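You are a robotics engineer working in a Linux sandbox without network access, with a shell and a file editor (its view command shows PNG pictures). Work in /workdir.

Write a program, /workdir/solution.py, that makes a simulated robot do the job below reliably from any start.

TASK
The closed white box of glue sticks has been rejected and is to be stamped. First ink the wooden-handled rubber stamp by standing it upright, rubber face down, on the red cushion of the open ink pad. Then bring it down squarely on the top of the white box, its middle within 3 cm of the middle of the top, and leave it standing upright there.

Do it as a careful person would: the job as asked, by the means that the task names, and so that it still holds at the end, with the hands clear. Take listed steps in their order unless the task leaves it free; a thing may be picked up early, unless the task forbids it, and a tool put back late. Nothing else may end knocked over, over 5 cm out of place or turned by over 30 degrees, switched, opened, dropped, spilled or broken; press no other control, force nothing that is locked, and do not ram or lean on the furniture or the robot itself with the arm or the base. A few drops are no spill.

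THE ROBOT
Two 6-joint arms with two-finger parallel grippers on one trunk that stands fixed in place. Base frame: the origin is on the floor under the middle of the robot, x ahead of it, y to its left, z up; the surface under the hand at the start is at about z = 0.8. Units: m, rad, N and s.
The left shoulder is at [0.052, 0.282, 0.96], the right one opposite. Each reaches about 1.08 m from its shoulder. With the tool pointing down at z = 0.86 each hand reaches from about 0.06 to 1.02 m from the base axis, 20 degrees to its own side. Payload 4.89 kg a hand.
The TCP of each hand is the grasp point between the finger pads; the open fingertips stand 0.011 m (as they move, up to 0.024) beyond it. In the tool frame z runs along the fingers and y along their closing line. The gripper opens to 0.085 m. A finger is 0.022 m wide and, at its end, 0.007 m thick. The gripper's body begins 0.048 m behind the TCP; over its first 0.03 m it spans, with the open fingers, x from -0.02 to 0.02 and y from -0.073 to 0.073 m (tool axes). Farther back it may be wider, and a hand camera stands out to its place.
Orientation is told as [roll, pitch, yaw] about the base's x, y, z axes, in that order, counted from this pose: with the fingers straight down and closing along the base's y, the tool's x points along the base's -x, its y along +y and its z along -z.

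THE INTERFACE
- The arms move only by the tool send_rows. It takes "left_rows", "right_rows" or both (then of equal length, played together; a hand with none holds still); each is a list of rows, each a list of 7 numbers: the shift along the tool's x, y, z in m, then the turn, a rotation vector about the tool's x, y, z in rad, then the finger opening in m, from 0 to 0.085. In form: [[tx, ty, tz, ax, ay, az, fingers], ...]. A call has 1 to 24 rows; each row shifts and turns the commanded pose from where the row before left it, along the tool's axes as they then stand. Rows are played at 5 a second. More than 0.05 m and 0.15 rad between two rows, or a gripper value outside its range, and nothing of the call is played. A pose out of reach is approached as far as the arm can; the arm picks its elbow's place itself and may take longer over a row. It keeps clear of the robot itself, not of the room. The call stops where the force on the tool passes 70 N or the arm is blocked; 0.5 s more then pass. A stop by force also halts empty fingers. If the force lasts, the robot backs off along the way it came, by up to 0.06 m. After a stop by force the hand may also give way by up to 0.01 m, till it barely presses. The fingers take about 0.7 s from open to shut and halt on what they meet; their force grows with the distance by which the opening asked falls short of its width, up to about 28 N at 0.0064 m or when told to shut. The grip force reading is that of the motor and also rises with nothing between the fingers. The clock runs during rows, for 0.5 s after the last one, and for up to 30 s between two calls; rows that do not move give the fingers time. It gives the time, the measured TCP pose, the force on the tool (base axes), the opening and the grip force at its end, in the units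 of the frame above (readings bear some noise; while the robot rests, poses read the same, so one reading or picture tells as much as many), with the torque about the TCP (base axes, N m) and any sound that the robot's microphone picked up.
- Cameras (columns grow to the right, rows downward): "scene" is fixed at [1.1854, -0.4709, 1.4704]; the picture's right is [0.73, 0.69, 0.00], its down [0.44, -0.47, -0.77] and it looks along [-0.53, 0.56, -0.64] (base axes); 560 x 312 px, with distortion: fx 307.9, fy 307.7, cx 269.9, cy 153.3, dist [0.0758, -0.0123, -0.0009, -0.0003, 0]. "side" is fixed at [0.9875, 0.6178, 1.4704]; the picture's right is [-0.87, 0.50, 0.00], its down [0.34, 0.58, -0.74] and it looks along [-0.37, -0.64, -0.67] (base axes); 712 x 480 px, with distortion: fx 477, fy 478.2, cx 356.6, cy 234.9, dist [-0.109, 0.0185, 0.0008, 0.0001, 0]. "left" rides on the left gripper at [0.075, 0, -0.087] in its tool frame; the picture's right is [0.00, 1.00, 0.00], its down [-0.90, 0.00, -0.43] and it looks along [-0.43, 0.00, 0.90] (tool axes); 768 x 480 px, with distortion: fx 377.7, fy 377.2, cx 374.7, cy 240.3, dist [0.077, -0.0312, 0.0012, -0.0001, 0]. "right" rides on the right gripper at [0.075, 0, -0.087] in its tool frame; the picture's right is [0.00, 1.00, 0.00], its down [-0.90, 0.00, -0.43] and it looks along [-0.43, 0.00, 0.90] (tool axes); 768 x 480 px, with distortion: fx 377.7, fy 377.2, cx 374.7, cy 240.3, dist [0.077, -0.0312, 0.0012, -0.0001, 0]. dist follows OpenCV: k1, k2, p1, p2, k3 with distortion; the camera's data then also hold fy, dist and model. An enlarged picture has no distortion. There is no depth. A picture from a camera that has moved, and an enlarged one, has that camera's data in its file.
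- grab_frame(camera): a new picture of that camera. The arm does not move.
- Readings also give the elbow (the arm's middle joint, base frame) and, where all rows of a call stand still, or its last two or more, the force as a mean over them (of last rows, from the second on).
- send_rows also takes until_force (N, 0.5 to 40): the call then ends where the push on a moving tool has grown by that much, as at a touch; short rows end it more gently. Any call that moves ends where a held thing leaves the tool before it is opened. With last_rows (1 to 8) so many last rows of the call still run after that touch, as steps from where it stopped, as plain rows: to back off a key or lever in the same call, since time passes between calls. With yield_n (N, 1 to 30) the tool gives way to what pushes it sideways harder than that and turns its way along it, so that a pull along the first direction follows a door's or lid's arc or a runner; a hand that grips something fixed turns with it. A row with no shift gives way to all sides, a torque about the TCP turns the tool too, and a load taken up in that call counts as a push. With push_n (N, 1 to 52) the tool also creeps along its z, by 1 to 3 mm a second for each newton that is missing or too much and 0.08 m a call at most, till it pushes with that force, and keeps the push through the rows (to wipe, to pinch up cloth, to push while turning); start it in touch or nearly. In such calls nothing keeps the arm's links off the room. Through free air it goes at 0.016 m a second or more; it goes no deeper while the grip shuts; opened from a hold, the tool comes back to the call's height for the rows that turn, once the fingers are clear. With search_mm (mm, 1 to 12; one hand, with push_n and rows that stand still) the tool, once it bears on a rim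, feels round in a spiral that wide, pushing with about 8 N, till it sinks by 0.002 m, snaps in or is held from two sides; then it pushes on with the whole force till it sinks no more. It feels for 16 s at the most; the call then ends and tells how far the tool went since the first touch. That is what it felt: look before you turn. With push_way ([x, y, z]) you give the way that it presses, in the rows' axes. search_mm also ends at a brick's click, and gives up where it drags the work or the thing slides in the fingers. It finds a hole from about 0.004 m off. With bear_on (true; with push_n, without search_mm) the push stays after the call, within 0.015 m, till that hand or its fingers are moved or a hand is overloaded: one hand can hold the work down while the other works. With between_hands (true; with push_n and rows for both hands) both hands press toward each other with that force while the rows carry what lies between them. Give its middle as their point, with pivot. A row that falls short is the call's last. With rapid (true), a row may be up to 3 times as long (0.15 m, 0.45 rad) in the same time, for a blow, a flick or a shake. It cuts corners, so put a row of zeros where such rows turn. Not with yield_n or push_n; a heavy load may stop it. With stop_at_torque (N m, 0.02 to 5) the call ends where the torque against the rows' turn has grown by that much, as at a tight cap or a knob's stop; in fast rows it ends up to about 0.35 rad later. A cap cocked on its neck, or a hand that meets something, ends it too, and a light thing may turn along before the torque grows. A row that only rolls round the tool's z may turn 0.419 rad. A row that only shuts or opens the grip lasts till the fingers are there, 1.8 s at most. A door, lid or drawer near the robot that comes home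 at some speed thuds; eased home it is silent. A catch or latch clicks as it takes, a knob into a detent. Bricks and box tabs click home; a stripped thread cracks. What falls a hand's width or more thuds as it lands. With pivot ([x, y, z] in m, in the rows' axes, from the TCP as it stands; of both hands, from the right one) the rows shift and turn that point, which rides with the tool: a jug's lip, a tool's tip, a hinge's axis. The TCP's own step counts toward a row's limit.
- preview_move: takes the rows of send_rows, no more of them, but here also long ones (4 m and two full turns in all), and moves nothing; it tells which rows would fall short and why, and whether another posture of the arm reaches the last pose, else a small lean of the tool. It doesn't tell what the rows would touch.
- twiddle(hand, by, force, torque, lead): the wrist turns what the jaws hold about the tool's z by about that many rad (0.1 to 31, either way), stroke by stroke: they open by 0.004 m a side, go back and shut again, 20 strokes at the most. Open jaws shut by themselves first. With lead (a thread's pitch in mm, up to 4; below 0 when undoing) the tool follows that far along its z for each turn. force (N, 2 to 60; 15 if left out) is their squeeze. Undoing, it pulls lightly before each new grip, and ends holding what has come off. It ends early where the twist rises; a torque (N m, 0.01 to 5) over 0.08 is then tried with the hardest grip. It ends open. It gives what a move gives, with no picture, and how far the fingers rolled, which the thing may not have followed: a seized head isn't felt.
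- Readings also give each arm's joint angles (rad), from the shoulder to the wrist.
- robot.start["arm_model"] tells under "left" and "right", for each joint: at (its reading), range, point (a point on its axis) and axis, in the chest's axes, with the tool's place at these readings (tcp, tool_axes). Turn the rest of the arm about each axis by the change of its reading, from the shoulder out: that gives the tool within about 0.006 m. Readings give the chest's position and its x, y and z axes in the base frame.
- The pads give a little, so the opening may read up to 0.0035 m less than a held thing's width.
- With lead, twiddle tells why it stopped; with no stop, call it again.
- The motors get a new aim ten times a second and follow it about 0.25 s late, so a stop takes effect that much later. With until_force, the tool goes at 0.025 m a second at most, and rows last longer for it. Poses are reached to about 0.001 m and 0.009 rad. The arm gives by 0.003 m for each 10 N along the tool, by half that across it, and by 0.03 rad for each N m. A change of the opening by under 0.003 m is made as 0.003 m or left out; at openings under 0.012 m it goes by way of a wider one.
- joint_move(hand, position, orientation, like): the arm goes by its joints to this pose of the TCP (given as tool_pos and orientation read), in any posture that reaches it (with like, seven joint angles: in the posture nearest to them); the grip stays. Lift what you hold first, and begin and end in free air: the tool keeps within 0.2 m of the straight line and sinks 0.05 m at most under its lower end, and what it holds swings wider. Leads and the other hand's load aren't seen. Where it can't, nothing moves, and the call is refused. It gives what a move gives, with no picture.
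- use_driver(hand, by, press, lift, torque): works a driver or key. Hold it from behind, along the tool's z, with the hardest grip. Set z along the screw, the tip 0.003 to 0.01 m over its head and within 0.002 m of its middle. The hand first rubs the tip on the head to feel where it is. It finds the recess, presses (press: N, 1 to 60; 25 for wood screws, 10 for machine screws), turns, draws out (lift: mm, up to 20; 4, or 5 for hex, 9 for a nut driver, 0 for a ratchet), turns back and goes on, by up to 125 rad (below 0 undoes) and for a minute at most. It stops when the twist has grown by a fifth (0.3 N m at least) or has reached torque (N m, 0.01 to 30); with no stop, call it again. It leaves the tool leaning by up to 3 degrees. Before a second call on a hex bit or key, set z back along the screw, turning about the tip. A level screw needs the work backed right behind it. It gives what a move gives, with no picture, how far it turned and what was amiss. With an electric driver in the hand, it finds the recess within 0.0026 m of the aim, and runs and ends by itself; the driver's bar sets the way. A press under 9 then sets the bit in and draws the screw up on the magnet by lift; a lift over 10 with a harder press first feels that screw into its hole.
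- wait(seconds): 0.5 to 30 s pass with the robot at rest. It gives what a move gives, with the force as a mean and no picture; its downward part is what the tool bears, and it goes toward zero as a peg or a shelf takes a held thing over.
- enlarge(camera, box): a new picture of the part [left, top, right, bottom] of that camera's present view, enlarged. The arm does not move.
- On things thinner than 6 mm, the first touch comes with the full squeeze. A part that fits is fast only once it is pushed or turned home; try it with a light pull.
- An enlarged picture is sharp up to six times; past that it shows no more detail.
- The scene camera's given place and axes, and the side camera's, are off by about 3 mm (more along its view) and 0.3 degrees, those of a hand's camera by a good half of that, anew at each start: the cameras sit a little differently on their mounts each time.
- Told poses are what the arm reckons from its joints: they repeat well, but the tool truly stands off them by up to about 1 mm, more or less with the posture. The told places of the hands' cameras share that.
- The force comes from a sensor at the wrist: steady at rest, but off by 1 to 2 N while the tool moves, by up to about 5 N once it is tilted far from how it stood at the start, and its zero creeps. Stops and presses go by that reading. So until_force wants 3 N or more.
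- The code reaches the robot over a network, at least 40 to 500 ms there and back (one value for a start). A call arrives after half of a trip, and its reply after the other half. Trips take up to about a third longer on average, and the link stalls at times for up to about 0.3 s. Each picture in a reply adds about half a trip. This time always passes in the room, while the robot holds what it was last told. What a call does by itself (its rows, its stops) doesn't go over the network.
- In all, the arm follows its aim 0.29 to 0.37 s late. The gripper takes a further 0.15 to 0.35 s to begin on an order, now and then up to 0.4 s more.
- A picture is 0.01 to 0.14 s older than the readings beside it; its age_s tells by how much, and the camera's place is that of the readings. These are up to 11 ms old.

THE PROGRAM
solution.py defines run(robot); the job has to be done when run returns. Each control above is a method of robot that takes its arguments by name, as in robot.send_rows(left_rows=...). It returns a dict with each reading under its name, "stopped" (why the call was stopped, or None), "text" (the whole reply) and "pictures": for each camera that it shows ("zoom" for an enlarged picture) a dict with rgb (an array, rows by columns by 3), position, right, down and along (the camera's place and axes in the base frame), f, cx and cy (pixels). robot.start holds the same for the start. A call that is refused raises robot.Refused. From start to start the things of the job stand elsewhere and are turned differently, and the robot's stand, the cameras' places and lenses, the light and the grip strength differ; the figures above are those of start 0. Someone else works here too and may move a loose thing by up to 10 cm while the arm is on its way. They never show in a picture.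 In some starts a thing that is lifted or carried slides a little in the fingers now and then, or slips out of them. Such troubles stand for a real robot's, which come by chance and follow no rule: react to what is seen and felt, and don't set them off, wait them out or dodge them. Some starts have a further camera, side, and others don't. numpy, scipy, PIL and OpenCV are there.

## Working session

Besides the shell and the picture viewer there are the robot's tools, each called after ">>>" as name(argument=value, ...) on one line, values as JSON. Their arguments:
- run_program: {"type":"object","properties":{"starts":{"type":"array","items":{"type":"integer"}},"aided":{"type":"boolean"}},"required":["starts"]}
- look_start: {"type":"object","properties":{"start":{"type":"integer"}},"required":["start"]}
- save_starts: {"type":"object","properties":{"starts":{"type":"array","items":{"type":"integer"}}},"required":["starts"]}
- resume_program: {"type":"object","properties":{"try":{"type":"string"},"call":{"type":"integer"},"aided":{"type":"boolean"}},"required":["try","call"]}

Start 0 reads:
t: 0.0
left_tool_pos: [0.4957, 0.2619, 1.1327]
left_orientation: [-0.002, 0.003, 0.002]
left_force: [0.0, 0.0, 0.0]
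left_ft_torque: [0.0, 0.0, 0.0]
left_width: 0.0853
left_grasp_force: 0.0
left_joint angles: [0.054, -0.112, 0.0, 1.702, 1.585, 1.569, 0.056]
left_elbow: [0.0119, 0.4159, 1.382]
right_tool_pos: [0.6534, -0.2885, 1.0882]
right_orientation: [0.0, 0.002, 0.002]
right_force: [0.0, 0.0, 0.0]
right_ft_torque: [0.0, 0.0, 0.0]
right_width: 0.0853
right_grasp_force: 0.0
right_joint angles: [-0.003, 0.246, 0.0, 1.431, 1.677, 1.571, -0.005]
right_elbow: [0.1628, -0.413, 1.3719]
chest position: [0.0001, -0.0001, 0.9601]
chest axes: [[1.0, -0.0002, 0.0], [0.0002, 1.0, 0.0], [0.0, 0.0, 1.0]]
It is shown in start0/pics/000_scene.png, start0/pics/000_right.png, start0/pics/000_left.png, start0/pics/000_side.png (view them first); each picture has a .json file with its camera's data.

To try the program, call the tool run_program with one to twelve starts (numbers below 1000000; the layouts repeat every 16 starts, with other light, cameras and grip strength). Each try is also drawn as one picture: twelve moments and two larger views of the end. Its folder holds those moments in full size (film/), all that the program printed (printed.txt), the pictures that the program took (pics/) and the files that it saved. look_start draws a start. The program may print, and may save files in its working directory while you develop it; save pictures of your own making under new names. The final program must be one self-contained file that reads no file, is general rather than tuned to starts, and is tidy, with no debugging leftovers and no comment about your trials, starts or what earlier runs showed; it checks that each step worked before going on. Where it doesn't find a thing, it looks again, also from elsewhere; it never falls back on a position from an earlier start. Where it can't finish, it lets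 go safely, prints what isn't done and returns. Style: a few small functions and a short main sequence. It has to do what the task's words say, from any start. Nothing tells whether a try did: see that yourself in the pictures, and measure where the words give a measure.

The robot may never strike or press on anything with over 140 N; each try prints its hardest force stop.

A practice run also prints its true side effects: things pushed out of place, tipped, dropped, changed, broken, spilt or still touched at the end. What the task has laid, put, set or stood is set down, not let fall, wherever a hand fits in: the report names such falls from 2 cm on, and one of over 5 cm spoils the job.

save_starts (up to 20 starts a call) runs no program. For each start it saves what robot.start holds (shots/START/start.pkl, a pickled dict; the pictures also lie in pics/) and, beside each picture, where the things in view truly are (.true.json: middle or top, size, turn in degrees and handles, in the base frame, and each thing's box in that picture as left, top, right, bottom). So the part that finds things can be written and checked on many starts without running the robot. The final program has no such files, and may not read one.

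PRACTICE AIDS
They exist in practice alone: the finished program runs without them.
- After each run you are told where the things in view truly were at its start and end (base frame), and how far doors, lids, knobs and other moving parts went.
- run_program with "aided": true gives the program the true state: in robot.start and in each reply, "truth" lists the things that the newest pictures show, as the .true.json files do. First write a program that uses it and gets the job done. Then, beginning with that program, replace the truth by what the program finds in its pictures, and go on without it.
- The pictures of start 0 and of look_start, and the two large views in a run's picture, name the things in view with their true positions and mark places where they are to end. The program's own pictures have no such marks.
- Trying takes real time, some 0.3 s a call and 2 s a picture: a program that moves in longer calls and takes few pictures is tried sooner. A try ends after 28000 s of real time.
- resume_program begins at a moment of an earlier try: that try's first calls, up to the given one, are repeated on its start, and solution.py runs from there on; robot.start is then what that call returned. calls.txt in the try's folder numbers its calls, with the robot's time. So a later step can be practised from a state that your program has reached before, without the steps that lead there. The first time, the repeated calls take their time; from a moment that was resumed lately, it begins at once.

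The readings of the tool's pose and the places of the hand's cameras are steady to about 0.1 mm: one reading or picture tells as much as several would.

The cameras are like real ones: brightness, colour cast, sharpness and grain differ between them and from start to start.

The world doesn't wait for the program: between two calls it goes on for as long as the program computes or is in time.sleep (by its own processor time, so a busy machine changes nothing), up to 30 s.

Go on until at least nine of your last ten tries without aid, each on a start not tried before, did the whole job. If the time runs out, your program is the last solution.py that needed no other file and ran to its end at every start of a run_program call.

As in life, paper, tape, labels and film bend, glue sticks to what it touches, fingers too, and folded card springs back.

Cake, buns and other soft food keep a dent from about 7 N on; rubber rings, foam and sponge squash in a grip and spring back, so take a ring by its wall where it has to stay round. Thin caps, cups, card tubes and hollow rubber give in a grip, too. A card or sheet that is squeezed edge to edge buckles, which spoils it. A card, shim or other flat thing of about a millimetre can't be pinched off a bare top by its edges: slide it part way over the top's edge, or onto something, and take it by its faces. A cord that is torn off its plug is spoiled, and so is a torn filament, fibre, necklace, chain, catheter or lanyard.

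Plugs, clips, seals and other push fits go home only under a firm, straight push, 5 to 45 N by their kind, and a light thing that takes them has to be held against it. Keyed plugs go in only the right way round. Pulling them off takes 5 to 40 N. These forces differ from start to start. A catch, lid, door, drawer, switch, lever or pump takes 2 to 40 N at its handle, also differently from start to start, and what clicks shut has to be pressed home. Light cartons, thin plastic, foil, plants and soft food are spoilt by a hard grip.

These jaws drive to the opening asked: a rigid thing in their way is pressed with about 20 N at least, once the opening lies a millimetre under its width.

```bash
cd /workdir; ls -laR . | head -50; cat start0/pics/*.json; nproc; python3 -c "import cv2, numpy, scipy; print(cv2.__version__, numpy.__version__, scipy.__version__)"; pip list 2>/dev/null
```

```text
.:
total 16
drwxr-xr-x  4 agent agent 4096 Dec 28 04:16 .
drwxr-xr-x 22 root  root  4096 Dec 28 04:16 ..
drwxr-xr-x  2 agent agent 4096 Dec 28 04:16 pics
drwxr-xr-x  3 agent agent 4096 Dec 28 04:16 start0

./pics:
total 8
drwxr-xr-x 2 agent agent 4096 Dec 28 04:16 .
drwxr-xr-x 4 agent agent 4096 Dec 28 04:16 ..

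./start0:
total 12
drwxr-xr-x 3 agent agent 4096 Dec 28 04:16 .
drwxr-xr-x 4 agent agent 4096 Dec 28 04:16 ..
drwxr-xr-x 2 agent agent 4096 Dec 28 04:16 pics

./start0/pics:
total 1544
drwxr-xr-x 2 agent agent   4096 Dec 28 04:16 .
drwxr-xr-x 3 agent agent   4096 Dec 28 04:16 ..
-rw-r--r-- 1 agent agent    275 Jan  1  1970 000_left.json
-rw-r--r-- 1 agent agent 361129 Jan  1  1970 000_left.png
-rw-r--r-- 1 agent agent    276 Jan  1  1970 000_right.json
-rw-r--r-- 1 agent agent 446078 Jan  1  1970 000_right.png
-rw-r--r-- 1 agent agent    277 Jan  1  1970 000_scene.json
-rw-r--r-- 1 agent agent 286577 Jan  1  1970 000_scene.png
-rw-r--r-- 1 agent agent    274 Jan  1  1970 000_side.json
-rw-r--r-- 1 agent agent 456714 Jan  1  1970 000_side.png
{"position": [0.4207, 0.2619, 1.2196], "right": [-0.0004, 1.0, -0.0008], "down": [0.9051, 0.0007, 0.4252], "along": [0.4252, -0.0005, -0.9051], "f": 377.7, "cx": 374.7, "cy": 240.3, "fy": 377.2, "dist": [0.077, -0.0312, 0.0012, -0.0001, 0], "model": "radial", "age_s": 0.035}{"position": [0.5789, -0.2882, 1.1763], "right": [-0.0004, 1.0, -0.0005], "down": [0.9039, 0.0006, 0.4278], "along": [0.4278, -0.0003, -0.9039], "f": 377.7, "cx": 374.7, "cy": 240.3, "fy": 377.2, "dist": [0.077, -0.0312, 0.0012, -0.0001, 0], "model": "radial", "age_s": 0.034}{"position": [1.1854, -0.4709, 1.4704], "right": [0.7274, 0.6862, 0.0], "down": [0.4412, -0.4677, -0.7659], "along": [-0.5255, 0.5571, -0.643], "f": 307.9, "cx": 269.9, "cy": 153.3, "fy": 307.7, "dist": [0.0758, -0.0123, -0.0009, -0.0003, 0], "model": "radial", "age_s": 0.018}{"position": [0.9875, 0.6178, 1.4704], "right": [-0.8664, 0.4993, 0.0], "down": [0.335, 0.5812, -0.7416], "along": [-0.3703, -0.6426, -0.6708], "f": 477.0, "cx": 356.6, "cy": 234.9, "fy": 478.2, "dist": [-0.109, 0.0185, 0.0008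, 0.0001, 0], "model": "radial", "age_s": 0.022}2
4.12.0 2.3.5 1.16.1
```

View /workdir/start0/pics/000_scene.png

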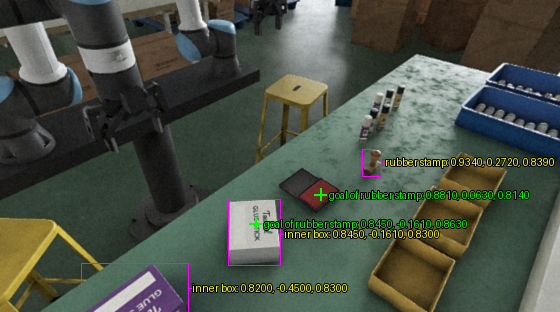

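View /workdir/start0/pics/000_side.png

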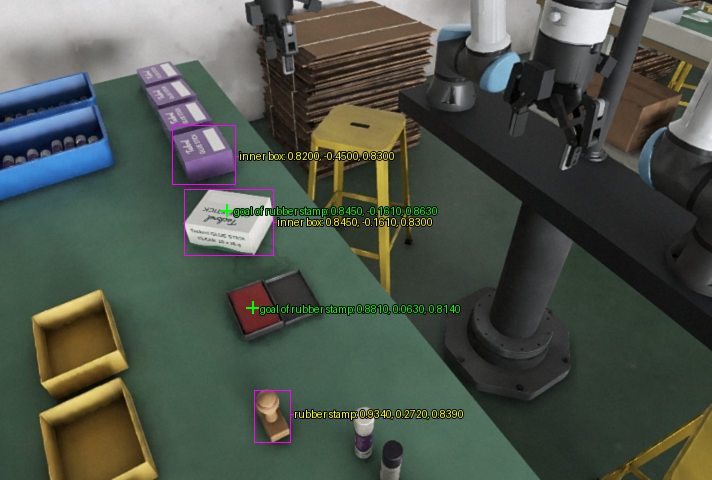

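View /workdir/start0/pics/000_left.png

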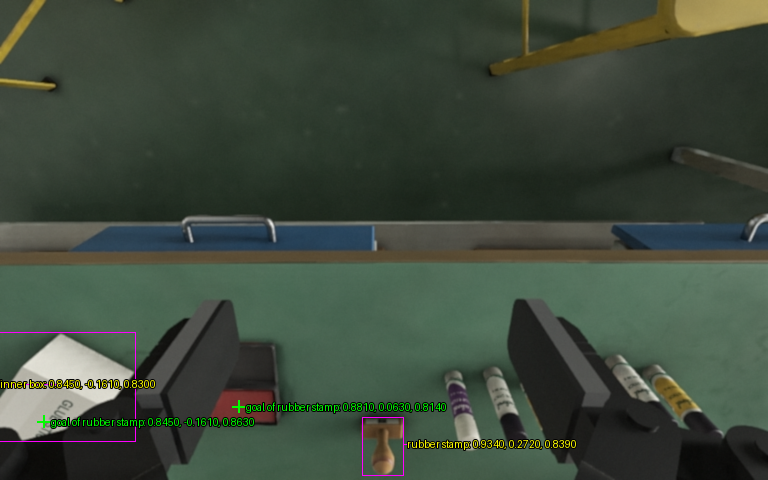

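View /workdir/start0/pics/000_right.png

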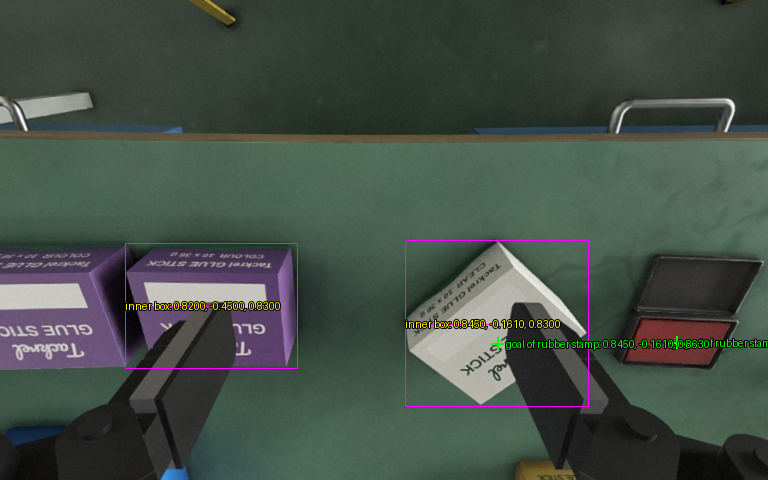

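>>> save_starts(starts=[0,1,2,3,4,5,6,7,8,9,10,11,12,13,14,15])

```text
shots/0: start.pkl, pics/000_scene.true.json, pics/000_right.true.json, pics/000_left.true.json, pics/000_side.true.json
shots/1: start.pkl, pics/000_scene.true.json, pics/000_right.true.json, pics/000_left.true.json, pics/000_side.true.json
shots/2: start.pkl, pics/000_scene.true.json, pics/000_right.true.json, pics/000_left.true.json, pics/000_side.true.json
shots/3: start.pkl, pics/000_scene.true.json, pics/000_right.true.json, pics/000_left.true.json, pics/000_side.true.json
shots/4: start.pkl, pics/000_scene.true.json, pics/000_right.true.json, pics/000_left.true.json, pics/000_side.true.json
shots/5: start.pkl, pics/000_scene.true.json, pics/000_right.true.json, pics/000_left.true.json, pics/000_side.true.json
shots/6: start.pkl, pics/000_scene.true.json, pics/000_right.true.json, pics/000_left.true.json, pics/000_side.true.json
shots/7: start.pkl, pics/000_scene.true.json, pics/000_right.true.json, pics/000_left.true.json, pics/000_side.true.json
shots/8: start.pkl, pics/000_scene.true.json, pics/000_right.true.json, pics/000_left.true.json, pics/000_side.true.json
shots/9: start.pkl, pics/000_scene.true.json, pics/000_right.true.json, pics/000_left.true.json, pics/000_side.true.json
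shots/10: start.pkl, pics/000_scene.true.json, pics/000_right.true.json, pics/000_left.true.json, pics/000_side.true.json
shots/11: start.pkl, pics/000_scene.true.json, pics/000_right.true.json, pics/000_left.true.json, pics/000_side.true.json
shots/12: start.pkl, pics/000_scene.true.json, pics/000_right.true.json, pics/000_left.true.json, pics/000_side.true.json
shots/13: start.pkl, pics/000_scene.true.json, pics/000_right.true.json, pics/000_left.true.json, pics/000_side.true.json
shots/14: start.pkl, pics/000_scene.true.json, pics/000_right.true.json, pics/000_left.true.json, pics/000_side.true.json
shots/15: start.pkl, pics/000_scene.true.json, pics/000_right.true.json, pics/000_left.true.json, pics/000_side.true.json
```

```bash
cd /workdir; ls shots/0 shots/0/pics; cat shots/0/pics/*.true.json; python3 -c "
import pickle
d=pickle.load(open('shots/0/start.pkl','rb'))
for k,v in d.items():
    if k=='pictures':
        for c,p in v.items(): print(c,{a:(b if a!='rgb' else b.shape) for a,b in p.items()})
    else: print(k,repr(v))
"
```

```text
shots/0:
pics
start.pkl

shots/0/pics:
000_left.json
000_left.png
000_left.true.json
000_right.json
000_right.png
000_right.true.json
000_scene.json
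000_scene.png
000_scene.true.json
000_side.json
000_side.png
000_side.true.json
{"time_s": 0.0, "things": [{"name": "rubber stamp", "centre": [0.934, 0.272, 0.839], "size": [0.062, 0.032, 0.078], "yaw": -90.0, "tilt": 0, "foot_top_z": [0.8, 0.878], "handles": [[0.934, 0.272, 0.861]], "box": [362, 417, 403, 475]}, {"name": "despatch pad", "top": [0.881, 0.063, 0.814], "size": [0.096, 0.058], "yaw": 88.0}, {"name": "inner box", "centre": [0.845, -0.161, 0.83], "size": [0.14, 0.115, 0.06], "yaw": -43.0, "tilt": 0, "foot_top_z": [0.8, 0.86], "box": [-21, 332, 135, 441]}, {"name": "inner box", "centre": [0.82, -0.45, 0.83], "size": [0.14, 0.115, 0.06], "yaw": -91.0, "tilt": 0, "foot_top_z": [0.8, 0.86]}]}{"time_s": 0.0, "things": [{"name": "rubber stamp", "centre": [0.934, 0.272, 0.839], "size": [0.062, 0.032, 0.078], "yaw": -90.0, "tilt": 0, "foot_top_z": [0.8, 0.878], "handles": [[0.934, 0.272, 0.861]]}, {"name": "despatch pad", "top": [0.881, 0.063, 0.814], "size": [0.096, 0.058], "yaw": 88.0}, {"name": "inner box", "centre": [0.845, -0.161, 0.83], "size": [0.14, 0.115, 0.06], "yaw": -43.0, "tilt": 0, "foot_top_z": [0.8, 0.86], "box": [405, 240, 588, 406]}, {"name": "inner box", "centre": [0.82, -0.45, 0.83], "size": [0.14, 0.115, 0.06], "yaw": -91.0, "tilt": 0, "foot_top_z": [0.8, 0.86], "box": [125, 243, 297, 368]}]}{"time_s": 0.0, "things": [{"name": "rubber stamp", "centre": [0.934, 0.272, 0.839], "size": [0.062, 0.032, 0.078], "yaw": -90.0, "tilt": 0, "foot_top_z": [0.8, 0.878], "handles": [[0.934, 0.272, 0.861]], "box": [362, 149, 381, 176]}, {"name": "despatch pad", "top": [0.881, 0.063, 0.814], "size": [0.096, 0.058], "yaw": 88.0}, {"name": "inner box", "centre": [0.845, -0.161, 0.83], "size": [0.14, 0.115, 0.06], "yaw": -43.0, "tilt": 0, "foot_top_z": [0.8, 0.86],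 "box": [228, 199, 280, 265]}, {"name": "inner box", "centre": [0.82, -0.45, 0.83], "size": [0.14, 0.115, 0.06], "yaw": -91.0, "tilt": 0, "foot_top_z": [0.8, 0.86], "box": [81, 263, 188, 317]}]}{"time_s": 0.0, "things": [{"name": "rubber stamp", "centre": [0.934, 0.272, 0.839], "size": [0.062, 0.032, 0.078], "yaw": -90.0, "tilt": 0, "foot_top_z": [0.8, 0.878], "handles": [[0.934, 0.272, 0.861]], "box": [254, 390, 290, 442]}, {"name": "despatch pad", "top": [0.881, 0.063, 0.814], "size": [0.096, 0.058], "yaw": 88.0}, {"name": "inner box", "centre": [0.845, -0.161, 0.83], "size": [0.14, 0.115, 0.06], "yaw": -43.0, "tilt": 0, "foot_top_z": [0.8, 0.86], "box": [184, 189, 273, 255]}, {"name": "inner box", "centre": [0.82, -0.45, 0.83], "size": [0.14, 0.115, 0.06], "yaw": -91.0, "tilt": 0, "foot_top_z": [0.8, 0.86], "box": [172, 125, 235, 184]}]}stopped None
text 't: 0.0\nleft_tool_pos: [0.4957, 0.2619, 1.1327]\nleft_orientation: [-0.002, 0.003, 0.002]\nleft_force: [0.0, 0.0, 0.0]\nleft_ft_torque: [0.0, 0.0, 0.0]\nleft_width: 0.0853\nleft_grasp_force: 0.0\nleft_joint angles: [0.054, -0.112, 0.0, 1.702, 1.585, 1.569, 0.056]\nleft_elbow: [0.0119, 0.4159, 1.382]\nright_tool_pos: [0.6534, -0.2885, 1.0882]\nright_orientation: [0.0, 0.002, 0.002]\nright_force: [0.0, 0.0, 0.0]\nright_ft_torque: [0.0, 0.0, 0.0]\nright_width: 0.0853\nright_grasp_force: 0.0\nright_joint angles: [-0.003, 0.246, 0.0, 1.431, 1.677, 1.571, -0.005]\nright_elbow: [0.1628, -0.413, 1.3719]\nchest position: [0.0001, -0.0001, 0.9601]\nchest axes: [[1.0, -0.0002, 0.0], [0.0002, 1.0, 0.0], [0.0, 0.0, 1.0]]'
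t 0.0
left_tool_pos [0.4957, 0.2619, 1.1327]
left_orientation [-0.002, 0.003, 0.002]
left_force [0.0, 0.0, 0.0]
left_ft_torque [0.0, 0.0, 0.0]
left_width 0.0853
left_grasp_force 0.0
left_joint angles [0.054, -0.112, 0.0, 1.702, 1.585, 1.569, 0.056]
left_elbow [0.0119, 0.4159, 1.382]
right_tool_pos [0.6534, -0.2885, 1.0882]
right_orientation [0.0, 0.002, 0.002]
right_force [0.0, 0.0, 0.0]
right_ft_torque [0.0, 0.0, 0.0]
right_width 0.0853
right_grasp_force 0.0
right_joint angles [-0.003, 0.246, 0.0, 1.431, 1.677, 1.571, -0.005]
right_elbow [0.1628, -0.413, 1.3719]
chest position [0.0001, -0.0001, 0.9601]
chest axes [[1.0, -0.0002, 0.0], [0.0002, 1.0, 0.0], [0.0, 0.0, 1.0]]
scene {'position': array([ 1.1854, -0.4709,  1.4704]), 'right': array([0.7274, 0.6862, 0.    ]), 'down': array([ 0.4412, -0.4677, -0.7659]), 'along': array([-0.5255,  0.5571, -0.643 ]), 'f': 307.9, 'cx': 269.9, 'cy': 153.3, 'fy': 307.7, 'dist': array([ 0.0758, -0.0123, -0.0009, -0.0003,  0.    ]), 'model': 'radial', 'age_s': 0.018, 'rgb': (312, 560, 3)}
right {'position': array([ 0.5789, -0.2882,  1.1763]), 'right': array([-4.e-04,  1.e+00, -5.e-04]), 'down': array([9.039e-01, 6.000e-04, 4.278e-01]), 'along': array([ 4.278e-01, -3.000e-04, -9.039e-01]), 'f': 377.7, 'cx': 374.7, 'cy': 240.3, 'fy': 377.2, 'dist': array([ 0.077 , -0.0312,  0.0012, -0.0001,  0.    ]), 'model': 'radial', 'age_s': 0.034, 'rgb': (480, 768, 3)}
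left {'position': array([0.4207, 0.2619, 1.2196]), 'right': array([-4.e-04,  1.e+00, -8.e-04]), 'down': array([9.051e-01, 7.000e-04, 4.252e-01]), 'along': array([ 4.252e-01, -5.000e-04, -9.051e-01]), 'f': 377.7, 'cx': 374.7, 'cy': 240.3, 'fy': 377.2, 'dist': array([ 0.077 , -0.0312,  0.0012, -0.0001,  0.    ]), 'model': 'radial', 'age_s': 0.035, 'rgb': (480, 768, 3)}
side {'position': array([0.9875, 0.6178, 1.4704]), 'right': array([-0.8664,  0.4993,  0.    ]), 'down': array([ 0.335 ,  0.5812, -0.7416]), 'along': array([-0.3703, -0.6426, -0.6708]), 'f': 477.0, 'cx': 356.6, 'cy': 234.9, 'fy': 478.2, 'dist': array([-1.09e-01,  1.85e-02,  8.00e-04,  1.00e-04,  0.00e+00]), 'model': 'radial', 'age_s': 0.022, 'rgb': (480, 712, 3)}
arm_model {'left': {'at': [0.05376, -0.11257, 0.0, 1.70152, 1.58511, 1.56957, 0.05515], 'range': [[-2.96706, 2.96706], [-1.65806, 1.95477], [0.0, 0.0], [0.03491, 2.86234], [-1.15192, 4.76475], [-2.96706, 2.96706], [-3.05433, 3.05433]], 'point': [[0.06, 0.42, 0.0], [0.0526, 0.2822, 0.0], [0.0526, 0.2822, 0.0], [0.012, 0.4156, 0.4223], [0.4033, 0.3945, 0.4152], [0.3965, 0.2677, 0.4152], [0.496, 0.2622, 0.3148]], 'axis': [[0.0, 0.0, -1.0], [0.0537, 0.9986, 0.0], [0.0, 0.0, 0.0], [0.0537, 0.9986, 0.0], [-0.0537, -0.9986, 0.0], [0.9985, -0.0537, -0.0039], [0.004, 0.001, 1.0]], 'slides': [False, False, False, False, False, False, False], 'tcp': [0.4954, 0.2621, 0.1727], 'tool_axes': [[-1.0, -0.0014, 0.004], [-0.0014, 1.0, -0.001], [-0.004, -0.001, -1.0]]}, 'right': {'at': [-0.00367, 0.24609, 0.0, 1.43187, 1.67674, 1.57132, -0.00506], 'range': [[-2.96706, 2.96706], [-1.65806, 1.95477], [0.0, 0.0], [0.03491, 2.86234], [-1.15192, 4.76475], [-2.96706, 2.96706], [-3.05433, 3.05433]], 'point': [[0.06, -0.42, 0.0], [0.0605, -0.282, 0.0], [0.0605, -0.282, 0.0], [0.1635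, -0.4134, 0.4122], [0.5533, -0.4148, 0.3703], [0.5538, -0.2878, 0.3703], [0.6536, -0.2883, 0.2702]], 'axis': [[0.0, 0.0, 1.0], [0.0037, 1.0, 0.0], [0.0, 0.0, 0.0], [0.0037, 1.0, 0.0], [-0.0037, -1.0, 0.0], [-1.0, 0.0037, 0.0012], [-0.0012, -0.0005, -1.0]], 'slides': [False, False, False, False, False, False, False], 'tcp': [0.6535, -0.2883, 0.1281], 'tool_axes': [[-1.0, -0.0013, 0.0012], [-0.0013, 1.0, -0.0005], [-0.0012, -0.0005, -1.0]]}}
```

```bash
cd /workdir; python3 -c "
import pickle,json,glob
for s in range(16):
    d=pickle.load(open(f'shots/{s}/start.pkl','rb'))
    print(s,d['left_tool_pos'],d['right_tool_pos'],d['chest position'] if 'chest position' in d else None,{c:p['rgb'].shape for c,p in d['pictures'].items()}, d['pictures']['scene']['position'])
    seen={}
    for f in glob.glob(f'shots/{s}/pics/*.true.json'):
        j=json.load(open(f))
        for t in (j if isinstance(j,list) else j.get('things',[])):
            t=dict(t); t.pop('box',None)
            seen[json.dumps(t)]=1
    for k in sorted(seen): print('   ',k)
"
```

```text
0 [0.4957, 0.2619, 1.1327] [0.6534, -0.2885, 1.0882] [0.0001, -0.0001, 0.9601] {'scene': (312, 560, 3), 'right': (480, 768, 3), 'left': (480, 768, 3), 'side': (480, 712, 3)} [ 1.1854 -0.4709  1.4704]
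    {"name": "despatch pad", "top": [0.881, 0.063, 0.814], "size": [0.096, 0.058], "yaw": 88.0}
    {"name": "inner box", "centre": [0.82, -0.45, 0.83], "size": [0.14, 0.115, 0.06], "yaw": -91.0, "tilt": 0, "foot_top_z": [0.8, 0.86]}
    {"name": "inner box", "centre": [0.845, -0.161, 0.83], "size": [0.14, 0.115, 0.06], "yaw": -43.0, "tilt": 0, "foot_top_z": [0.8, 0.86]}
    {"name": "rubber stamp", "centre": [0.934, 0.272, 0.839], "size": [0.062, 0.032, 0.078], "yaw": -90.0, "tilt": 0, "foot_top_z": [0.8, 0.878], "handles": [[0.934, 0.272, 0.861]]}
1 [0.5739, 0.3095, 1.1501] [0.5064, -0.2394, 1.1175] [-0.0, -0.0001, 0.96] {'scene': (312, 560, 3), 'right': (480, 768, 3), 'left': (480, 768, 3), 'side': (480, 712, 3)} [1.1471 0.6609 1.4172]
    {"name": "despatch pad", "top": [0.78, -0.009, 0.814], "size": [0.096, 0.058], "yaw": 126.0}
    {"name": "glue stick", "centre": [0.794, 0.49, 0.852], "size": [0.105, 0.024, 0.024], "yaw": 75.0, "tilt": 90, "foot_top_z": [0.8, 0.905]}
    {"name": "glue stick", "centre": [0.808, 0.545, 0.852], "size": [0.105, 0.024, 0.024], "yaw": 75.0, "tilt": 90, "foot_top_z": [0.8, 0.905]}
    {"name": "glue stick", "centre": [0.832, 0.38, 0.852], "size": [0.105, 0.024, 0.024], "yaw": 66.0, "tilt": 90, "foot_top_z": [0.8, 0.905]}
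    {"name": "glue stick", "centre": [0.84, 0.325, 0.852], "size": [0.105, 0.024, 0.024], "yaw": 66.0, "tilt": 90, "foot_top_z": [0.8, 0.905]}
    {"name": "glue stick", "centre": [0.849, 0.435, 0.852], "size": [0.105, 0.024, 0.024], "yaw": 27.0, "tilt": 90, "foot_top_z": [0.8, 0.905]}
    {"name": "inner box", "centre": [0.955, -0.083, 0.83], "size": [0.14, 0.115, 0.06], "yaw": 16.0, "tilt": 0, "foot_top_z": [0.8, 0.86]}
    {"name": "rubber stamp", "centre": [0.744, 0.169, 0.839], "size": [0.062, 0.032, 0.078], "yaw": -90.0, "tilt": 0, "foot_top_z": [0.8, 0.878], "handles": [[0.744, 0.169, 0.861]]}
2 [0.6594, 0.2737, 1.0892] [0.6161, -0.2357, 1.0724] [0.0001, -0.0001, 0.9599] {'scene': (312, 560, 3), 'right': (480, 768, 3), 'left': (480, 768, 3), 'side': (480, 712, 3)} [ 0.9698 -0.5378  1.5602]
    {"name": "despatch pad", "top": [0.946, 0.062, 0.814], "size": [0.096, 0.058], "yaw": -158.0}
    {"name": "glue stick", "centre": [0.744, 0.54, 0.852], "size": [0.105, 0.024, 0.024], "yaw": 75.0, "tilt": 90, "foot_top_z": [0.8, 0.905]}
    {"name": "glue stick", "centre": [0.758, 0.595, 0.852], "size": [0.105, 0.024, 0.024], "yaw": 75.0, "tilt": 90, "foot_top_z": [0.8, 0.905]}
    {"name": "glue stick", "centre": [0.782, 0.43, 0.852], "size": [0.105, 0.024, 0.024], "yaw": 66.0, "tilt": 90, "foot_top_z": [0.8, 0.905]}
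    {"name": "glue stick", "centre": [0.79, 0.375, 0.852], "size": [0.105, 0.024, 0.024], "yaw": 66.0, "tilt": 90, "foot_top_z": [0.8, 0.905]}
    {"name": "glue stick", "centre": [0.799, 0.485, 0.852], "size": [0.105, 0.024, 0.024], "yaw": 27.0, "tilt": 90, "foot_top_z": [0.8, 0.905]}
    {"name": "inner box", "centre": [0.77, -0.45, 0.83], "size": [0.14, 0.115, 0.06], "yaw": -91.0, "tilt": 0, "foot_top_z": [0.8, 0.86]}
    {"name": "inner box", "centre": [0.959, -0.158, 0.83], "size": [0.14, 0.115, 0.06], "yaw": -6.0, "tilt": 0, "foot_top_z": [0.8, 0.86]}
    {"name": "rubber stamp", "centre": [0.792, 0.22, 0.839], "size": [0.062, 0.032, 0.078], "yaw": -90.0, "tilt": 0, "foot_top_z": [0.8, 0.878], "handles": [[0.792, 0.22, 0.861]]}
3 [0.4972, 0.2586, 1.0955] [0.5277, -0.1888, 1.1529] [-0.0002, -0.0, 0.96] {'scene': (312, 560, 3), 'right': (480, 768, 3), 'left': (480, 768, 3), 'side': (480, 712, 3)} [ 1.1694 -0.3995  1.5164]
    {"name": "despatch pad", "top": [0.74, 0.05, 0.814], "size": [0.096, 0.058], "yaw": 146.0}
    {"name": "glue stick", "centre": [0.832, 0.43, 0.852], "size": [0.105, 0.024, 0.024], "yaw": 66.0, "tilt": 90, "foot_top_z": [0.8, 0.905]}
    {"name": "glue stick", "centre": [0.84, 0.375, 0.852], "size": [0.105, 0.024, 0.024], "yaw": 66.0, "tilt": 90, "foot_top_z": [0.8, 0.905]}
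    {"name": "ink pad", "centre": [0.72, 0.02, 0.808], "size": [0.11, 0.144, 0.016], "yaw": 146.0, "tilt": 0, "foot_top_z": [0.8, 0.816]}
    {"name": "inner box", "centre": [0.913, -0.061, 0.83], "size": [0.14, 0.115, 0.06], "yaw": 145.0, "tilt": 0, "foot_top_z": [0.8, 0.86]}
    {"name": "rubber stamp", "centre": [0.904, 0.096, 0.839], "size": [0.062, 0.032, 0.078], "yaw": -90.0, "tilt": 0, "foot_top_z": [0.8, 0.878], "handles": [[0.904, 0.096, 0.861]]}
4 [0.6026, 0.2742, 1.1448] [0.6395, -0.3051, 1.0776] [-0.0, 0.0002, 0.9601] {'scene': (312, 560, 3), 'right': (480, 768, 3), 'left': (480, 768, 3), 'side': (480, 712, 3)} [ 1.1574 -0.673   1.4243]
    {"name": "despatch pad", "top": [0.888, 0.096, 0.814], "size": [0.096, 0.058], "yaw": -62.0}
    {"name": "glue stick", "centre": [0.882, 0.43, 0.852], "size": [0.105, 0.024, 0.024], "yaw": 66.0, "tilt": 90, "foot_top_z": [0.8, 0.905]}
    {"name": "glue stick", "centre": [0.89, 0.375, 0.852], "size": [0.105, 0.024, 0.024], "yaw": 66.0, "tilt": 90, "foot_top_z": [0.8, 0.905]}
    {"name": "inner box", "centre": [0.87, -0.45, 0.83], "size": [0.14, 0.115, 0.06], "yaw": -91.0, "tilt": 0, "foot_top_z": [0.8, 0.86]}
    {"name": "inner box", "centre": [0.969, -0.173, 0.83], "size": [0.14, 0.115, 0.06], "yaw": 150.0, "tilt": 0, "foot_top_z": [0.8, 0.86]}
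    {"name": "rubber stamp", "centre": [1.05, 0.133, 0.839], "size": [0.062, 0.032, 0.078], "yaw": -90.0, "tilt": 0, "foot_top_z": [0.8, 0.878], "handles": [[1.05, 0.133, 0.861]]}
5 [0.5356, 0.1683, 1.1152] [0.5677, -0.2779, 1.0662] [0.0001, -0.0001, 0.96] {'scene': (312, 560, 3), 'right': (480, 768, 3), 'left': (480, 768, 3), 'side': (480, 712, 3)} [ 1.0995 -0.286   1.5932]
    {"name": "despatch pad", "top": [0.67, -0.101, 0.814], "size": [0.096, 0.058], "yaw": 10.0}
    {"name": "glue stick", "centre": [0.782, 0.43, 0.852], "size": [0.105, 0.024, 0.024], "yaw": 66.0, "tilt": 90, "foot_top_z": [0.8, 0.905]}
    {"name": "glue stick", "centre": [0.79, 0.375, 0.852], "size": [0.105, 0.024, 0.024], "yaw": 66.0, "tilt": 90, "foot_top_z": [0.8, 0.905]}
    {"name": "ink pad", "centre": [0.663, -0.065, 0.808], "size": [0.11, 0.144, 0.016], "yaw": 10.0, "tilt": 0, "foot_top_z": [0.8, 0.816]}
    {"name": "inner box", "centre": [0.77, -0.45, 0.83], "size": [0.14, 0.115, 0.06], "yaw": -91.0, "tilt": 0, "foot_top_z": [0.8, 0.86]}
    {"name": "inner box", "centre": [0.832, -0.151, 0.83], "size": [0.14, 0.115, 0.06], "yaw": 17.0, "tilt": 0, "foot_top_z": [0.8, 0.86]}
    {"name": "rubber stamp", "centre": [0.68, 0.107, 0.839], "size": [0.062, 0.032, 0.078], "yaw": -90.0, "tilt": 0, "foot_top_z": [0.8, 0.878], "handles": [[0.68, 0.107, 0.861]]}
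6 [0.6469, 0.288, 1.0528] [0.5922, -0.2899, 1.095] [0.0002, 0.0, 0.9601] {'scene': (312, 560, 3), 'right': (480, 768, 3), 'left': (480, 768, 3), 'side': (480, 712, 3)} [1.2619 0.5045 1.4764]
    {"name": "despatch pad", "top": [0.873, 0.07, 0.814], "size": [0.096, 0.058], "yaw": -131.0}
    {"name": "glue stick", "centre": [0.794, 0.49, 0.852], "size": [0.105, 0.024, 0.024], "yaw": 75.0, "tilt": 90, "foot_top_z": [0.8, 0.905]}
    {"name": "glue stick", "centre": [0.808, 0.545, 0.852], "size": [0.105, 0.024, 0.024], "yaw": 75.0, "tilt": 90, "foot_top_z": [0.8, 0.905]}
    {"name": "glue stick", "centre": [0.824, 0.6, 0.852], "size": [0.105, 0.024, 0.024], "yaw": 30.0, "tilt": 90, "foot_top_z": [0.8, 0.905]}
    {"name": "glue stick", "centre": [0.832, 0.38, 0.852], "size": [0.105, 0.024, 0.024], "yaw": 66.0, "tilt": 90, "foot_top_z": [0.8, 0.905]}
    {"name": "glue stick", "centre": [0.84, 0.325, 0.852], "size": [0.105, 0.024, 0.024], "yaw": 66.0, "tilt": 90, "foot_top_z": [0.8, 0.905]}
    {"name": "glue stick", "centre": [0.849, 0.435, 0.852], "size": [0.105, 0.024, 0.024], "yaw": 27.0, "tilt": 90, "foot_top_z": [0.8, 0.905]}
    {"name": "ink pad", "centre": [0.9, 0.046, 0.808], "size": [0.11, 0.144, 0.016], "yaw": -131.0, "tilt": 0, "foot_top_z": [0.8, 0.816]}
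    {"name": "inner box", "centre": [0.82, -0.5, 0.83], "size": [0.14, 0.115, 0.06], "yaw": -91.0, "tilt": 0, "foot_top_z": [0.8, 0.86]}
    {"name": "inner box", "centre": [0.951, -0.172, 0.83], "size": [0.14, 0.115, 0.06], "yaw": -157.0, "tilt": 0, "foot_top_z": [0.8, 0.86]}
    {"name": "rubber stamp", "centre": [1.026, 0.164, 0.839], "size": [0.062, 0.032, 0.078], "yaw": -90.0, "tilt": 0, "foot_top_z": [0.8, 0.878], "handles": [[1.026, 0.164, 0.861]]}
7 [0.666, 0.2388, 1.074] [0.5189, -0.2137, 1.1419] [-0.0001, -0.0001, 0.9599] {'scene': (312, 560, 3), 'right': (480, 768, 3), 'left': (480, 768, 3), 'side': (480, 712, 3)} [1.0041 0.696  1.4158]
    {"name": "despatch pad", "top": [0.829, -0.013, 0.814], "size": [0.096, 0.058], "yaw": 72.0}
    {"name": "glue stick", "centre": [0.794, 0.54, 0.852], "size": [0.105, 0.024, 0.024], "yaw": 75.0, "tilt": 90, "foot_top_z": [0.8, 0.905]}
    {"name": "glue stick", "centre": [0.808, 0.595, 0.852], "size": [0.105, 0.024, 0.024], "yaw": 75.0, "tilt": 90, "foot_top_z": [0.8, 0.905]}
    {"name": "glue stick", "centre": [0.832, 0.43, 0.852], "size": [0.105, 0.024, 0.024], "yaw": 66.0, "tilt": 90, "foot_top_z": [0.8, 0.905]}
    {"name": "glue stick", "centre": [0.84, 0.375, 0.852], "size": [0.105, 0.024, 0.024], "yaw": 66.0, "tilt": 90, "foot_top_z": [0.8, 0.905]}
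    {"name": "glue stick", "centre": [0.849, 0.485, 0.852], "size": [0.105, 0.024, 0.024], "yaw": 27.0, "tilt": 90, "foot_top_z": [0.8, 0.905]}
    {"name": "ink pad", "centre": [0.795, -0.002, 0.808], "size": [0.11, 0.144, 0.016], "yaw": 72.0, "tilt": 0, "foot_top_z": [0.8, 0.816]}
    {"name": "inner box", "centre": [0.993, -0.112, 0.83], "size": [0.14, 0.115, 0.06], "yaw": 3.0, "tilt": 0, "foot_top_z": [0.8, 0.86]}
    {"name": "rubber stamp", "centre": [0.761, 0.13, 0.839], "size": [0.062, 0.032, 0.078], "yaw": -90.0, "tilt": 0, "foot_top_z": [0.8, 0.878], "handles": [[0.761, 0.13, 0.861]]}
8 [0.556, 0.2641, 1.1198] [0.5358, -0.1657, 1.0675] [-0.0001, 0.0001, 0.9601] {'scene': (312, 560, 3), 'right': (480, 768, 3), 'left': (480, 768, 3), 'side': (480, 712, 3)} [ 1.2637 -0.287   1.652 ]
    {"name": "despatch pad", "top": [0.737, 0.126, 0.814], "size": [0.096, 0.058], "yaw": 41.0}
    {"name": "glue stick", "centre": [0.832, 0.43, 0.852], "size": [0.105, 0.024, 0.024], "yaw": 66.0, "tilt": 90, "foot_top_z": [0.8, 0.905]}
    {"name": "glue stick", "centre": [0.84, 0.375, 0.852], "size": [0.105, 0.024, 0.024], "yaw": 66.0, "tilt": 90, "foot_top_z": [0.8, 0.905]}
    {"name": "ink pad", "centre": [0.713, 0.153, 0.808], "size": [0.11, 0.144, 0.016], "yaw": 41.0, "tilt": 0, "foot_top_z": [0.8, 0.816]}
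    {"name": "inner box", "centre": [1.002, -0.156, 0.83], "size": [0.14, 0.115, 0.06], "yaw": 39.0, "tilt": 0, "foot_top_z": [0.8, 0.86]}
    {"name": "rubber stamp", "centre": [0.956, 0.242, 0.839], "size": [0.062, 0.032, 0.078], "yaw": -90.0, "tilt": 0, "foot_top_z": [0.8, 0.878], "handles": [[0.956, 0.242, 0.861]]}
9 [0.5149, 0.2209, 1.1232] [0.5229, -0.2018, 1.106] [0.0001, 0.0001, 0.9601] {'scene': (312, 560, 3), 'right': (480, 768, 3), 'left': (480, 768, 3), 'side': (480, 712, 3)} [ 0.977  -0.5482  1.548 ]
    {"name": "despatch pad", "top": [0.816, 0.136, 0.814], "size": [0.096, 0.058], "yaw": -94.0}
    {"name": "inner box", "centre": [0.921, -0.124, 0.83], "size": [0.14, 0.115, 0.06], "yaw": 170.0, "tilt": 0, "foot_top_z": [0.8, 0.86]}
    {"name": "rubber stamp", "centre": [1.028, 0.173, 0.839], "size": [0.062, 0.032, 0.078], "yaw": -90.0, "tilt": 0, "foot_top_z": [0.8, 0.878], "handles": [[1.028, 0.173, 0.861]]}
10 [0.5121, 0.2284, 1.0971] [0.6161, -0.291, 1.1155] [0.0001, -0.0, 0.9599] {'scene': (312, 560, 3), 'right': (480, 768, 3), 'left': (480, 768, 3), 'side': (480, 712, 3)} [1.0278 0.5565 1.5752]
    {"name": "despatch pad", "top": [0.956, 0.022, 0.814], "size": [0.096, 0.058], "yaw": -65.0}
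    {"name": "inner box", "centre": [0.87, -0.45, 0.83], "size": [0.14, 0.115, 0.06], "yaw": -91.0, "tilt": 0, "foot_top_z": [0.8, 0.86]}
    {"name": "inner box", "centre": [0.987, -0.141, 0.83], "size": [0.14, 0.115, 0.06], "yaw": -161.0, "tilt": 0, "foot_top_z": [0.8, 0.86]}
    {"name": "rubber stamp", "centre": [1.088, 0.215, 0.839], "size": [0.062, 0.032, 0.078], "yaw": -90.0, "tilt": 0, "foot_top_z": [0.8, 0.878], "handles": [[1.088, 0.215, 0.861]]}
11 [0.5301, 0.3845, 1.0995] [0.6053, -0.22, 1.0911] [-0.0, 0.0, 0.9602] {'scene': (312, 560, 3), 'right': (480, 768, 3), 'left': (480, 768, 3), 'side': (480, 712, 3)} [ 0.9501 -0.4413  1.6032]
    {"name": "despatch pad", "top": [0.685, 0.116, 0.814], "size": [0.096, 0.058], "yaw": -27.0}
    {"name": "glue stick", "centre": [0.744, 0.59, 0.852], "size": [0.105, 0.024, 0.024], "yaw": 75.0, "tilt": 90, "foot_top_z": [0.8, 0.905]}
    {"name": "glue stick", "centre": [0.758, 0.645, 0.852], "size": [0.105, 0.024, 0.024], "yaw": 75.0, "tilt": 90, "foot_top_z": [0.8, 0.905]}
    {"name": "glue stick", "centre": [0.782, 0.48, 0.852], "size": [0.105, 0.024, 0.024], "yaw": 66.0, "tilt": 90, "foot_top_z": [0.8, 0.905]}
    {"name": "glue stick", "centre": [0.79, 0.425, 0.852], "size": [0.105, 0.024, 0.024], "yaw": 66.0, "tilt": 90, "foot_top_z": [0.8, 0.905]}
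    {"name": "glue stick", "centre": [0.799, 0.535, 0.852], "size": [0.105, 0.024, 0.024], "yaw": 27.0, "tilt": 90, "foot_top_z": [0.8, 0.905]}
    {"name": "ink pad", "centre": [0.701, 0.148, 0.808], "size": [0.11, 0.144, 0.016], "yaw": -27.0, "tilt": 0, "foot_top_z": [0.8, 0.816]}
    {"name": "inner box", "centre": [0.77, -0.4, 0.83], "size": [0.14, 0.115, 0.06], "yaw": -91.0, "tilt": 0, "foot_top_z": [0.8, 0.86]}
    {"name": "inner box", "centre": [0.929, -0.076, 0.83], "size": [0.14, 0.115, 0.06], "yaw": -168.0, "tilt": 0, "foot_top_z": [0.8, 0.86]}
    {"name": "rubber stamp", "centre": [0.75, 0.296, 0.839], "size": [0.062, 0.032, 0.078], "yaw": -90.0, "tilt": 0, "foot_top_z": [0.8, 0.878], "handles": [[0.75, 0.296, 0.861]]}
12 [0.6325, 0.2778, 1.1266] [0.543, -0.1379, 1.0722] [-0.0, -0.0001, 0.9599] {'scene': (312, 560, 3), 'right': (480, 768, 3), 'left': (480, 768, 3), 'side': (480, 712, 3)} [ 0.9904 -0.6456  1.4047]
    {"name": "despatch pad", "top": [1.091, 0.181, 0.814], "size": [0.096, 0.058], "yaw": 107.0}
    {"name": "glue stick", "centre": [0.844, 0.54, 0.852], "size": [0.105, 0.024, 0.024], "yaw": 75.0, "tilt": 90, "foot_top_z": [0.8, 0.905]}
    {"name": "glue stick", "centre": [0.882, 0.43, 0.852], "size": [0.105, 0.024, 0.024], "yaw": 66.0, "tilt": 90, "foot_top_z": [0.8, 0.905]}
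    {"name": "glue stick", "centre": [0.89, 0.375, 0.852], "size": [0.105, 0.024, 0.024], "yaw": 66.0, "tilt": 90, "foot_top_z": [0.8, 0.905]}
    {"name": "glue stick", "centre": [0.899, 0.485, 0.852], "size": [0.105, 0.024, 0.024], "yaw": 27.0, "tilt": 90, "foot_top_z": [0.8, 0.905]}
    {"name": "inner box", "centre": [0.958, -0.147, 0.83], "size": [0.14, 0.115, 0.06], "yaw": -86.0, "tilt": 0, "foot_top_z": [0.8, 0.86]}
    {"name": "rubber stamp", "centre": [0.897, 0.213, 0.839], "size": [0.062, 0.032, 0.078], "yaw": -90.0, "tilt": 0, "foot_top_z": [0.8, 0.878], "handles": [[0.897, 0.213, 0.861]]}
13 [0.6408, 0.2966, 1.0709] [0.552, -0.0967, 1.0878] [-0.0002, 0.0, 0.9601] {'scene': (312, 560, 3), 'right': (480, 768, 3), 'left': (480, 768, 3), 'side': (480, 712, 3)} [ 1.3344 -0.6104  1.7703]
    {"name": "boxing table second drawer", "centre": [0.78, 0.1, 0.691], "handles": [[0.578, 0.1, 0.71]], "moves": "slides", "axis": [-1.0, 0.0, 0.0], "now": -0.0, "shut_open": [0.0, 0.33]}
    {"name": "despatch pad", "top": [0.788, 0.228, 0.814], "size": [0.096, 0.058], "yaw": -164.0}
    {"name": "glue stick", "centre": [0.744, 0.59, 0.852], "size": [0.105, 0.024, 0.024], "yaw": 75.0, "tilt": 90, "foot_top_z": [0.8, 0.905]}
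    {"name": "glue stick", "centre": [0.758, 0.645, 0.852], "size": [0.105, 0.024, 0.024], "yaw": 75.0, "tilt": 90, "foot_top_z": [0.8, 0.905]}
    {"name": "glue stick", "centre": [0.782, 0.48, 0.852], "size": [0.105, 0.024, 0.024], "yaw": 66.0, "tilt": 90, "foot_top_z": [0.8, 0.905]}
    {"name": "glue stick", "centre": [0.79, 0.425, 0.852], "size": [0.105, 0.024, 0.024], "yaw": 66.0, "tilt": 90, "foot_top_z": [0.8, 0.905]}
    {"name": "glue stick", "centre": [0.799, 0.535, 0.852], "size": [0.105, 0.024, 0.024], "yaw": 27.0, "tilt": 90, "foot_top_z": [0.8, 0.905]}
    {"name": "ink pad", "centre": [0.798, 0.193, 0.808], "size": [0.11, 0.144, 0.016], "yaw": -164.0, "tilt": 0, "foot_top_z": [0.8, 0.816]}
    {"name": "inner box", "centre": [0.915, -0.127, 0.83], "size": [0.14, 0.115, 0.06], "yaw": 22.0, "tilt": 0, "foot_top_z": [0.8, 0.86]}
    {"name": "rubber stamp", "centre": [0.951, 0.25, 0.839], "size": [0.062, 0.032, 0.078], "yaw": -90.0, "tilt": 0, "foot_top_z": [0.8, 0.878], "handles": [[0.951, 0.25, 0.861]]}
14 [0.563, 0.4271, 1.051] [0.5438, -0.1364, 1.0565] [-0.0001, 0.0, 0.9601] {'scene': (312, 560, 3), 'right': (480, 768, 3), 'left': (480, 768, 3), 'side': (480, 712, 3)} [ 0.8517 -0.5595  1.4509]
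    {"name": "despatch pad", "top": [0.809, 0.18, 0.814], "size": [0.096, 0.058], "yaw": 140.0}
    {"name": "glue stick", "centre": [0.844, 0.54, 0.852], "size": [0.105, 0.024, 0.024], "yaw": 75.0, "tilt": 90, "foot_top_z": [0.8, 0.905]}
    {"name": "glue stick", "centre": [0.858, 0.595, 0.852], "size": [0.105, 0.024, 0.024], "yaw": 75.0, "tilt": 90, "foot_top_z": [0.8, 0.905]}
    {"name": "glue stick", "centre": [0.874, 0.65, 0.852], "size": [0.105, 0.024, 0.024], "yaw": 30.0, "tilt": 90, "foot_top_z": [0.8, 0.905]}
    {"name": "glue stick", "centre": [0.882, 0.43, 0.852], "size": [0.105, 0.024, 0.024], "yaw": 66.0, "tilt": 90, "foot_top_z": [0.8, 0.905]}
    {"name": "glue stick", "centre": [0.89, 0.375, 0.852], "size": [0.105, 0.024, 0.024], "yaw": 66.0, "tilt": 90, "foot_top_z": [0.8, 0.905]}
    {"name": "glue stick", "centre": [0.899, 0.485, 0.852], "size": [0.105, 0.024, 0.024], "yaw": 27.0, "tilt": 90, "foot_top_z": [0.8, 0.905]}
    {"name": "ink pad", "centre": [0.786, 0.152, 0.808], "size": [0.11, 0.144, 0.016], "yaw": 140.0, "tilt": 0, "foot_top_z": [0.8, 0.816]}
    {"name": "inner box", "centre": [1.003, 0.036, 0.83], "size": [0.14, 0.115, 0.06], "yaw": -75.0, "tilt": 0, "foot_top_z": [0.8, 0.86]}
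    {"name": "rubber stamp", "centre": [0.943, 0.245, 0.839], "size": [0.062, 0.032, 0.078], "yaw": -90.0, "tilt": 0, "foot_top_z": [0.8, 0.878], "handles": [[0.943, 0.245, 0.861]]}
15 [0.5266, 0.1922, 1.1162] [0.5067, -0.241, 1.0579] [0.0, 0.0001, 0.96] {'scene': (312, 560, 3), 'right': (480, 768, 3), 'left': (480, 768, 3), 'side': (480, 712, 3)} [1.1873 0.4452 1.4493]
    {"name": "despatch pad", "top": [0.964, -0.022, 0.814], "size": [0.096, 0.058], "yaw": 3.0}
    {"name": "glue stick", "centre": [0.832, 0.38, 0.852], "size": [0.105, 0.024, 0.024], "yaw": 66.0, "tilt": 90, "foot_top_z": [0.8, 0.905]}
    {"name": "glue stick", "centre": [0.84, 0.325, 0.852], "size": [0.105, 0.024, 0.024], "yaw": 66.0, "tilt": 90, "foot_top_z": [0.8, 0.905]}
    {"name": "inner box", "centre": [0.89, -0.199, 0.83], "size": [0.14, 0.115, 0.06], "yaw": 164.0, "tilt": 0, "foot_top_z": [0.8, 0.86]}
    {"name": "rubber stamp", "centre": [0.741, 0.086, 0.839], "size": [0.062, 0.032, 0.078], "yaw": -90.0, "tilt": 0, "foot_top_z": [0.8, 0.878], "handles": [[0.741, 0.086, 0.861]]}
```

```bash
cd /workdir; mkdir -p v; cat > mont.py <<'E'
import cv2,numpy as np,sys
def mont(ims,cols,w):
    out=[]
    h=max(int(i.shape[0]*w/i.shape[1]) for i in ims)
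    for i in ims:
        r=cv2.resize(i,(w,int(i.shape[0]*w/i.shape[1])),interpolation=cv2.INTER_AREA if w<i.shape[1] else cv2.INTER_CUBIC)
        c=np.zeros((h,w,3),np.uint8); c[:r.shape[0]]=r; out.append(c)
    while len(out)%cols: out.append(np.zeros((h,w,3),np.uint8))
    return np.vstack([np.hstack(out[i:i+cols]) for i in range(0,len(out),cols)])
E
python3 -c "
from mont import *
for cam in ['scene','side','left']:
  for k in range(2):
    ims=[]
    for s in range(8*k,8*k+8):
        i=cv2.imread(f'shots/{s}/pics/000_{cam}.png'); cv2.putText(i,str(s),(5,25),0,0.8,(0,255,255),2); ims.append(i)
    cv2.imwrite(f'v/{cam}{k}.png',mont(ims,3,600))
"
```

```text
(no output)
```

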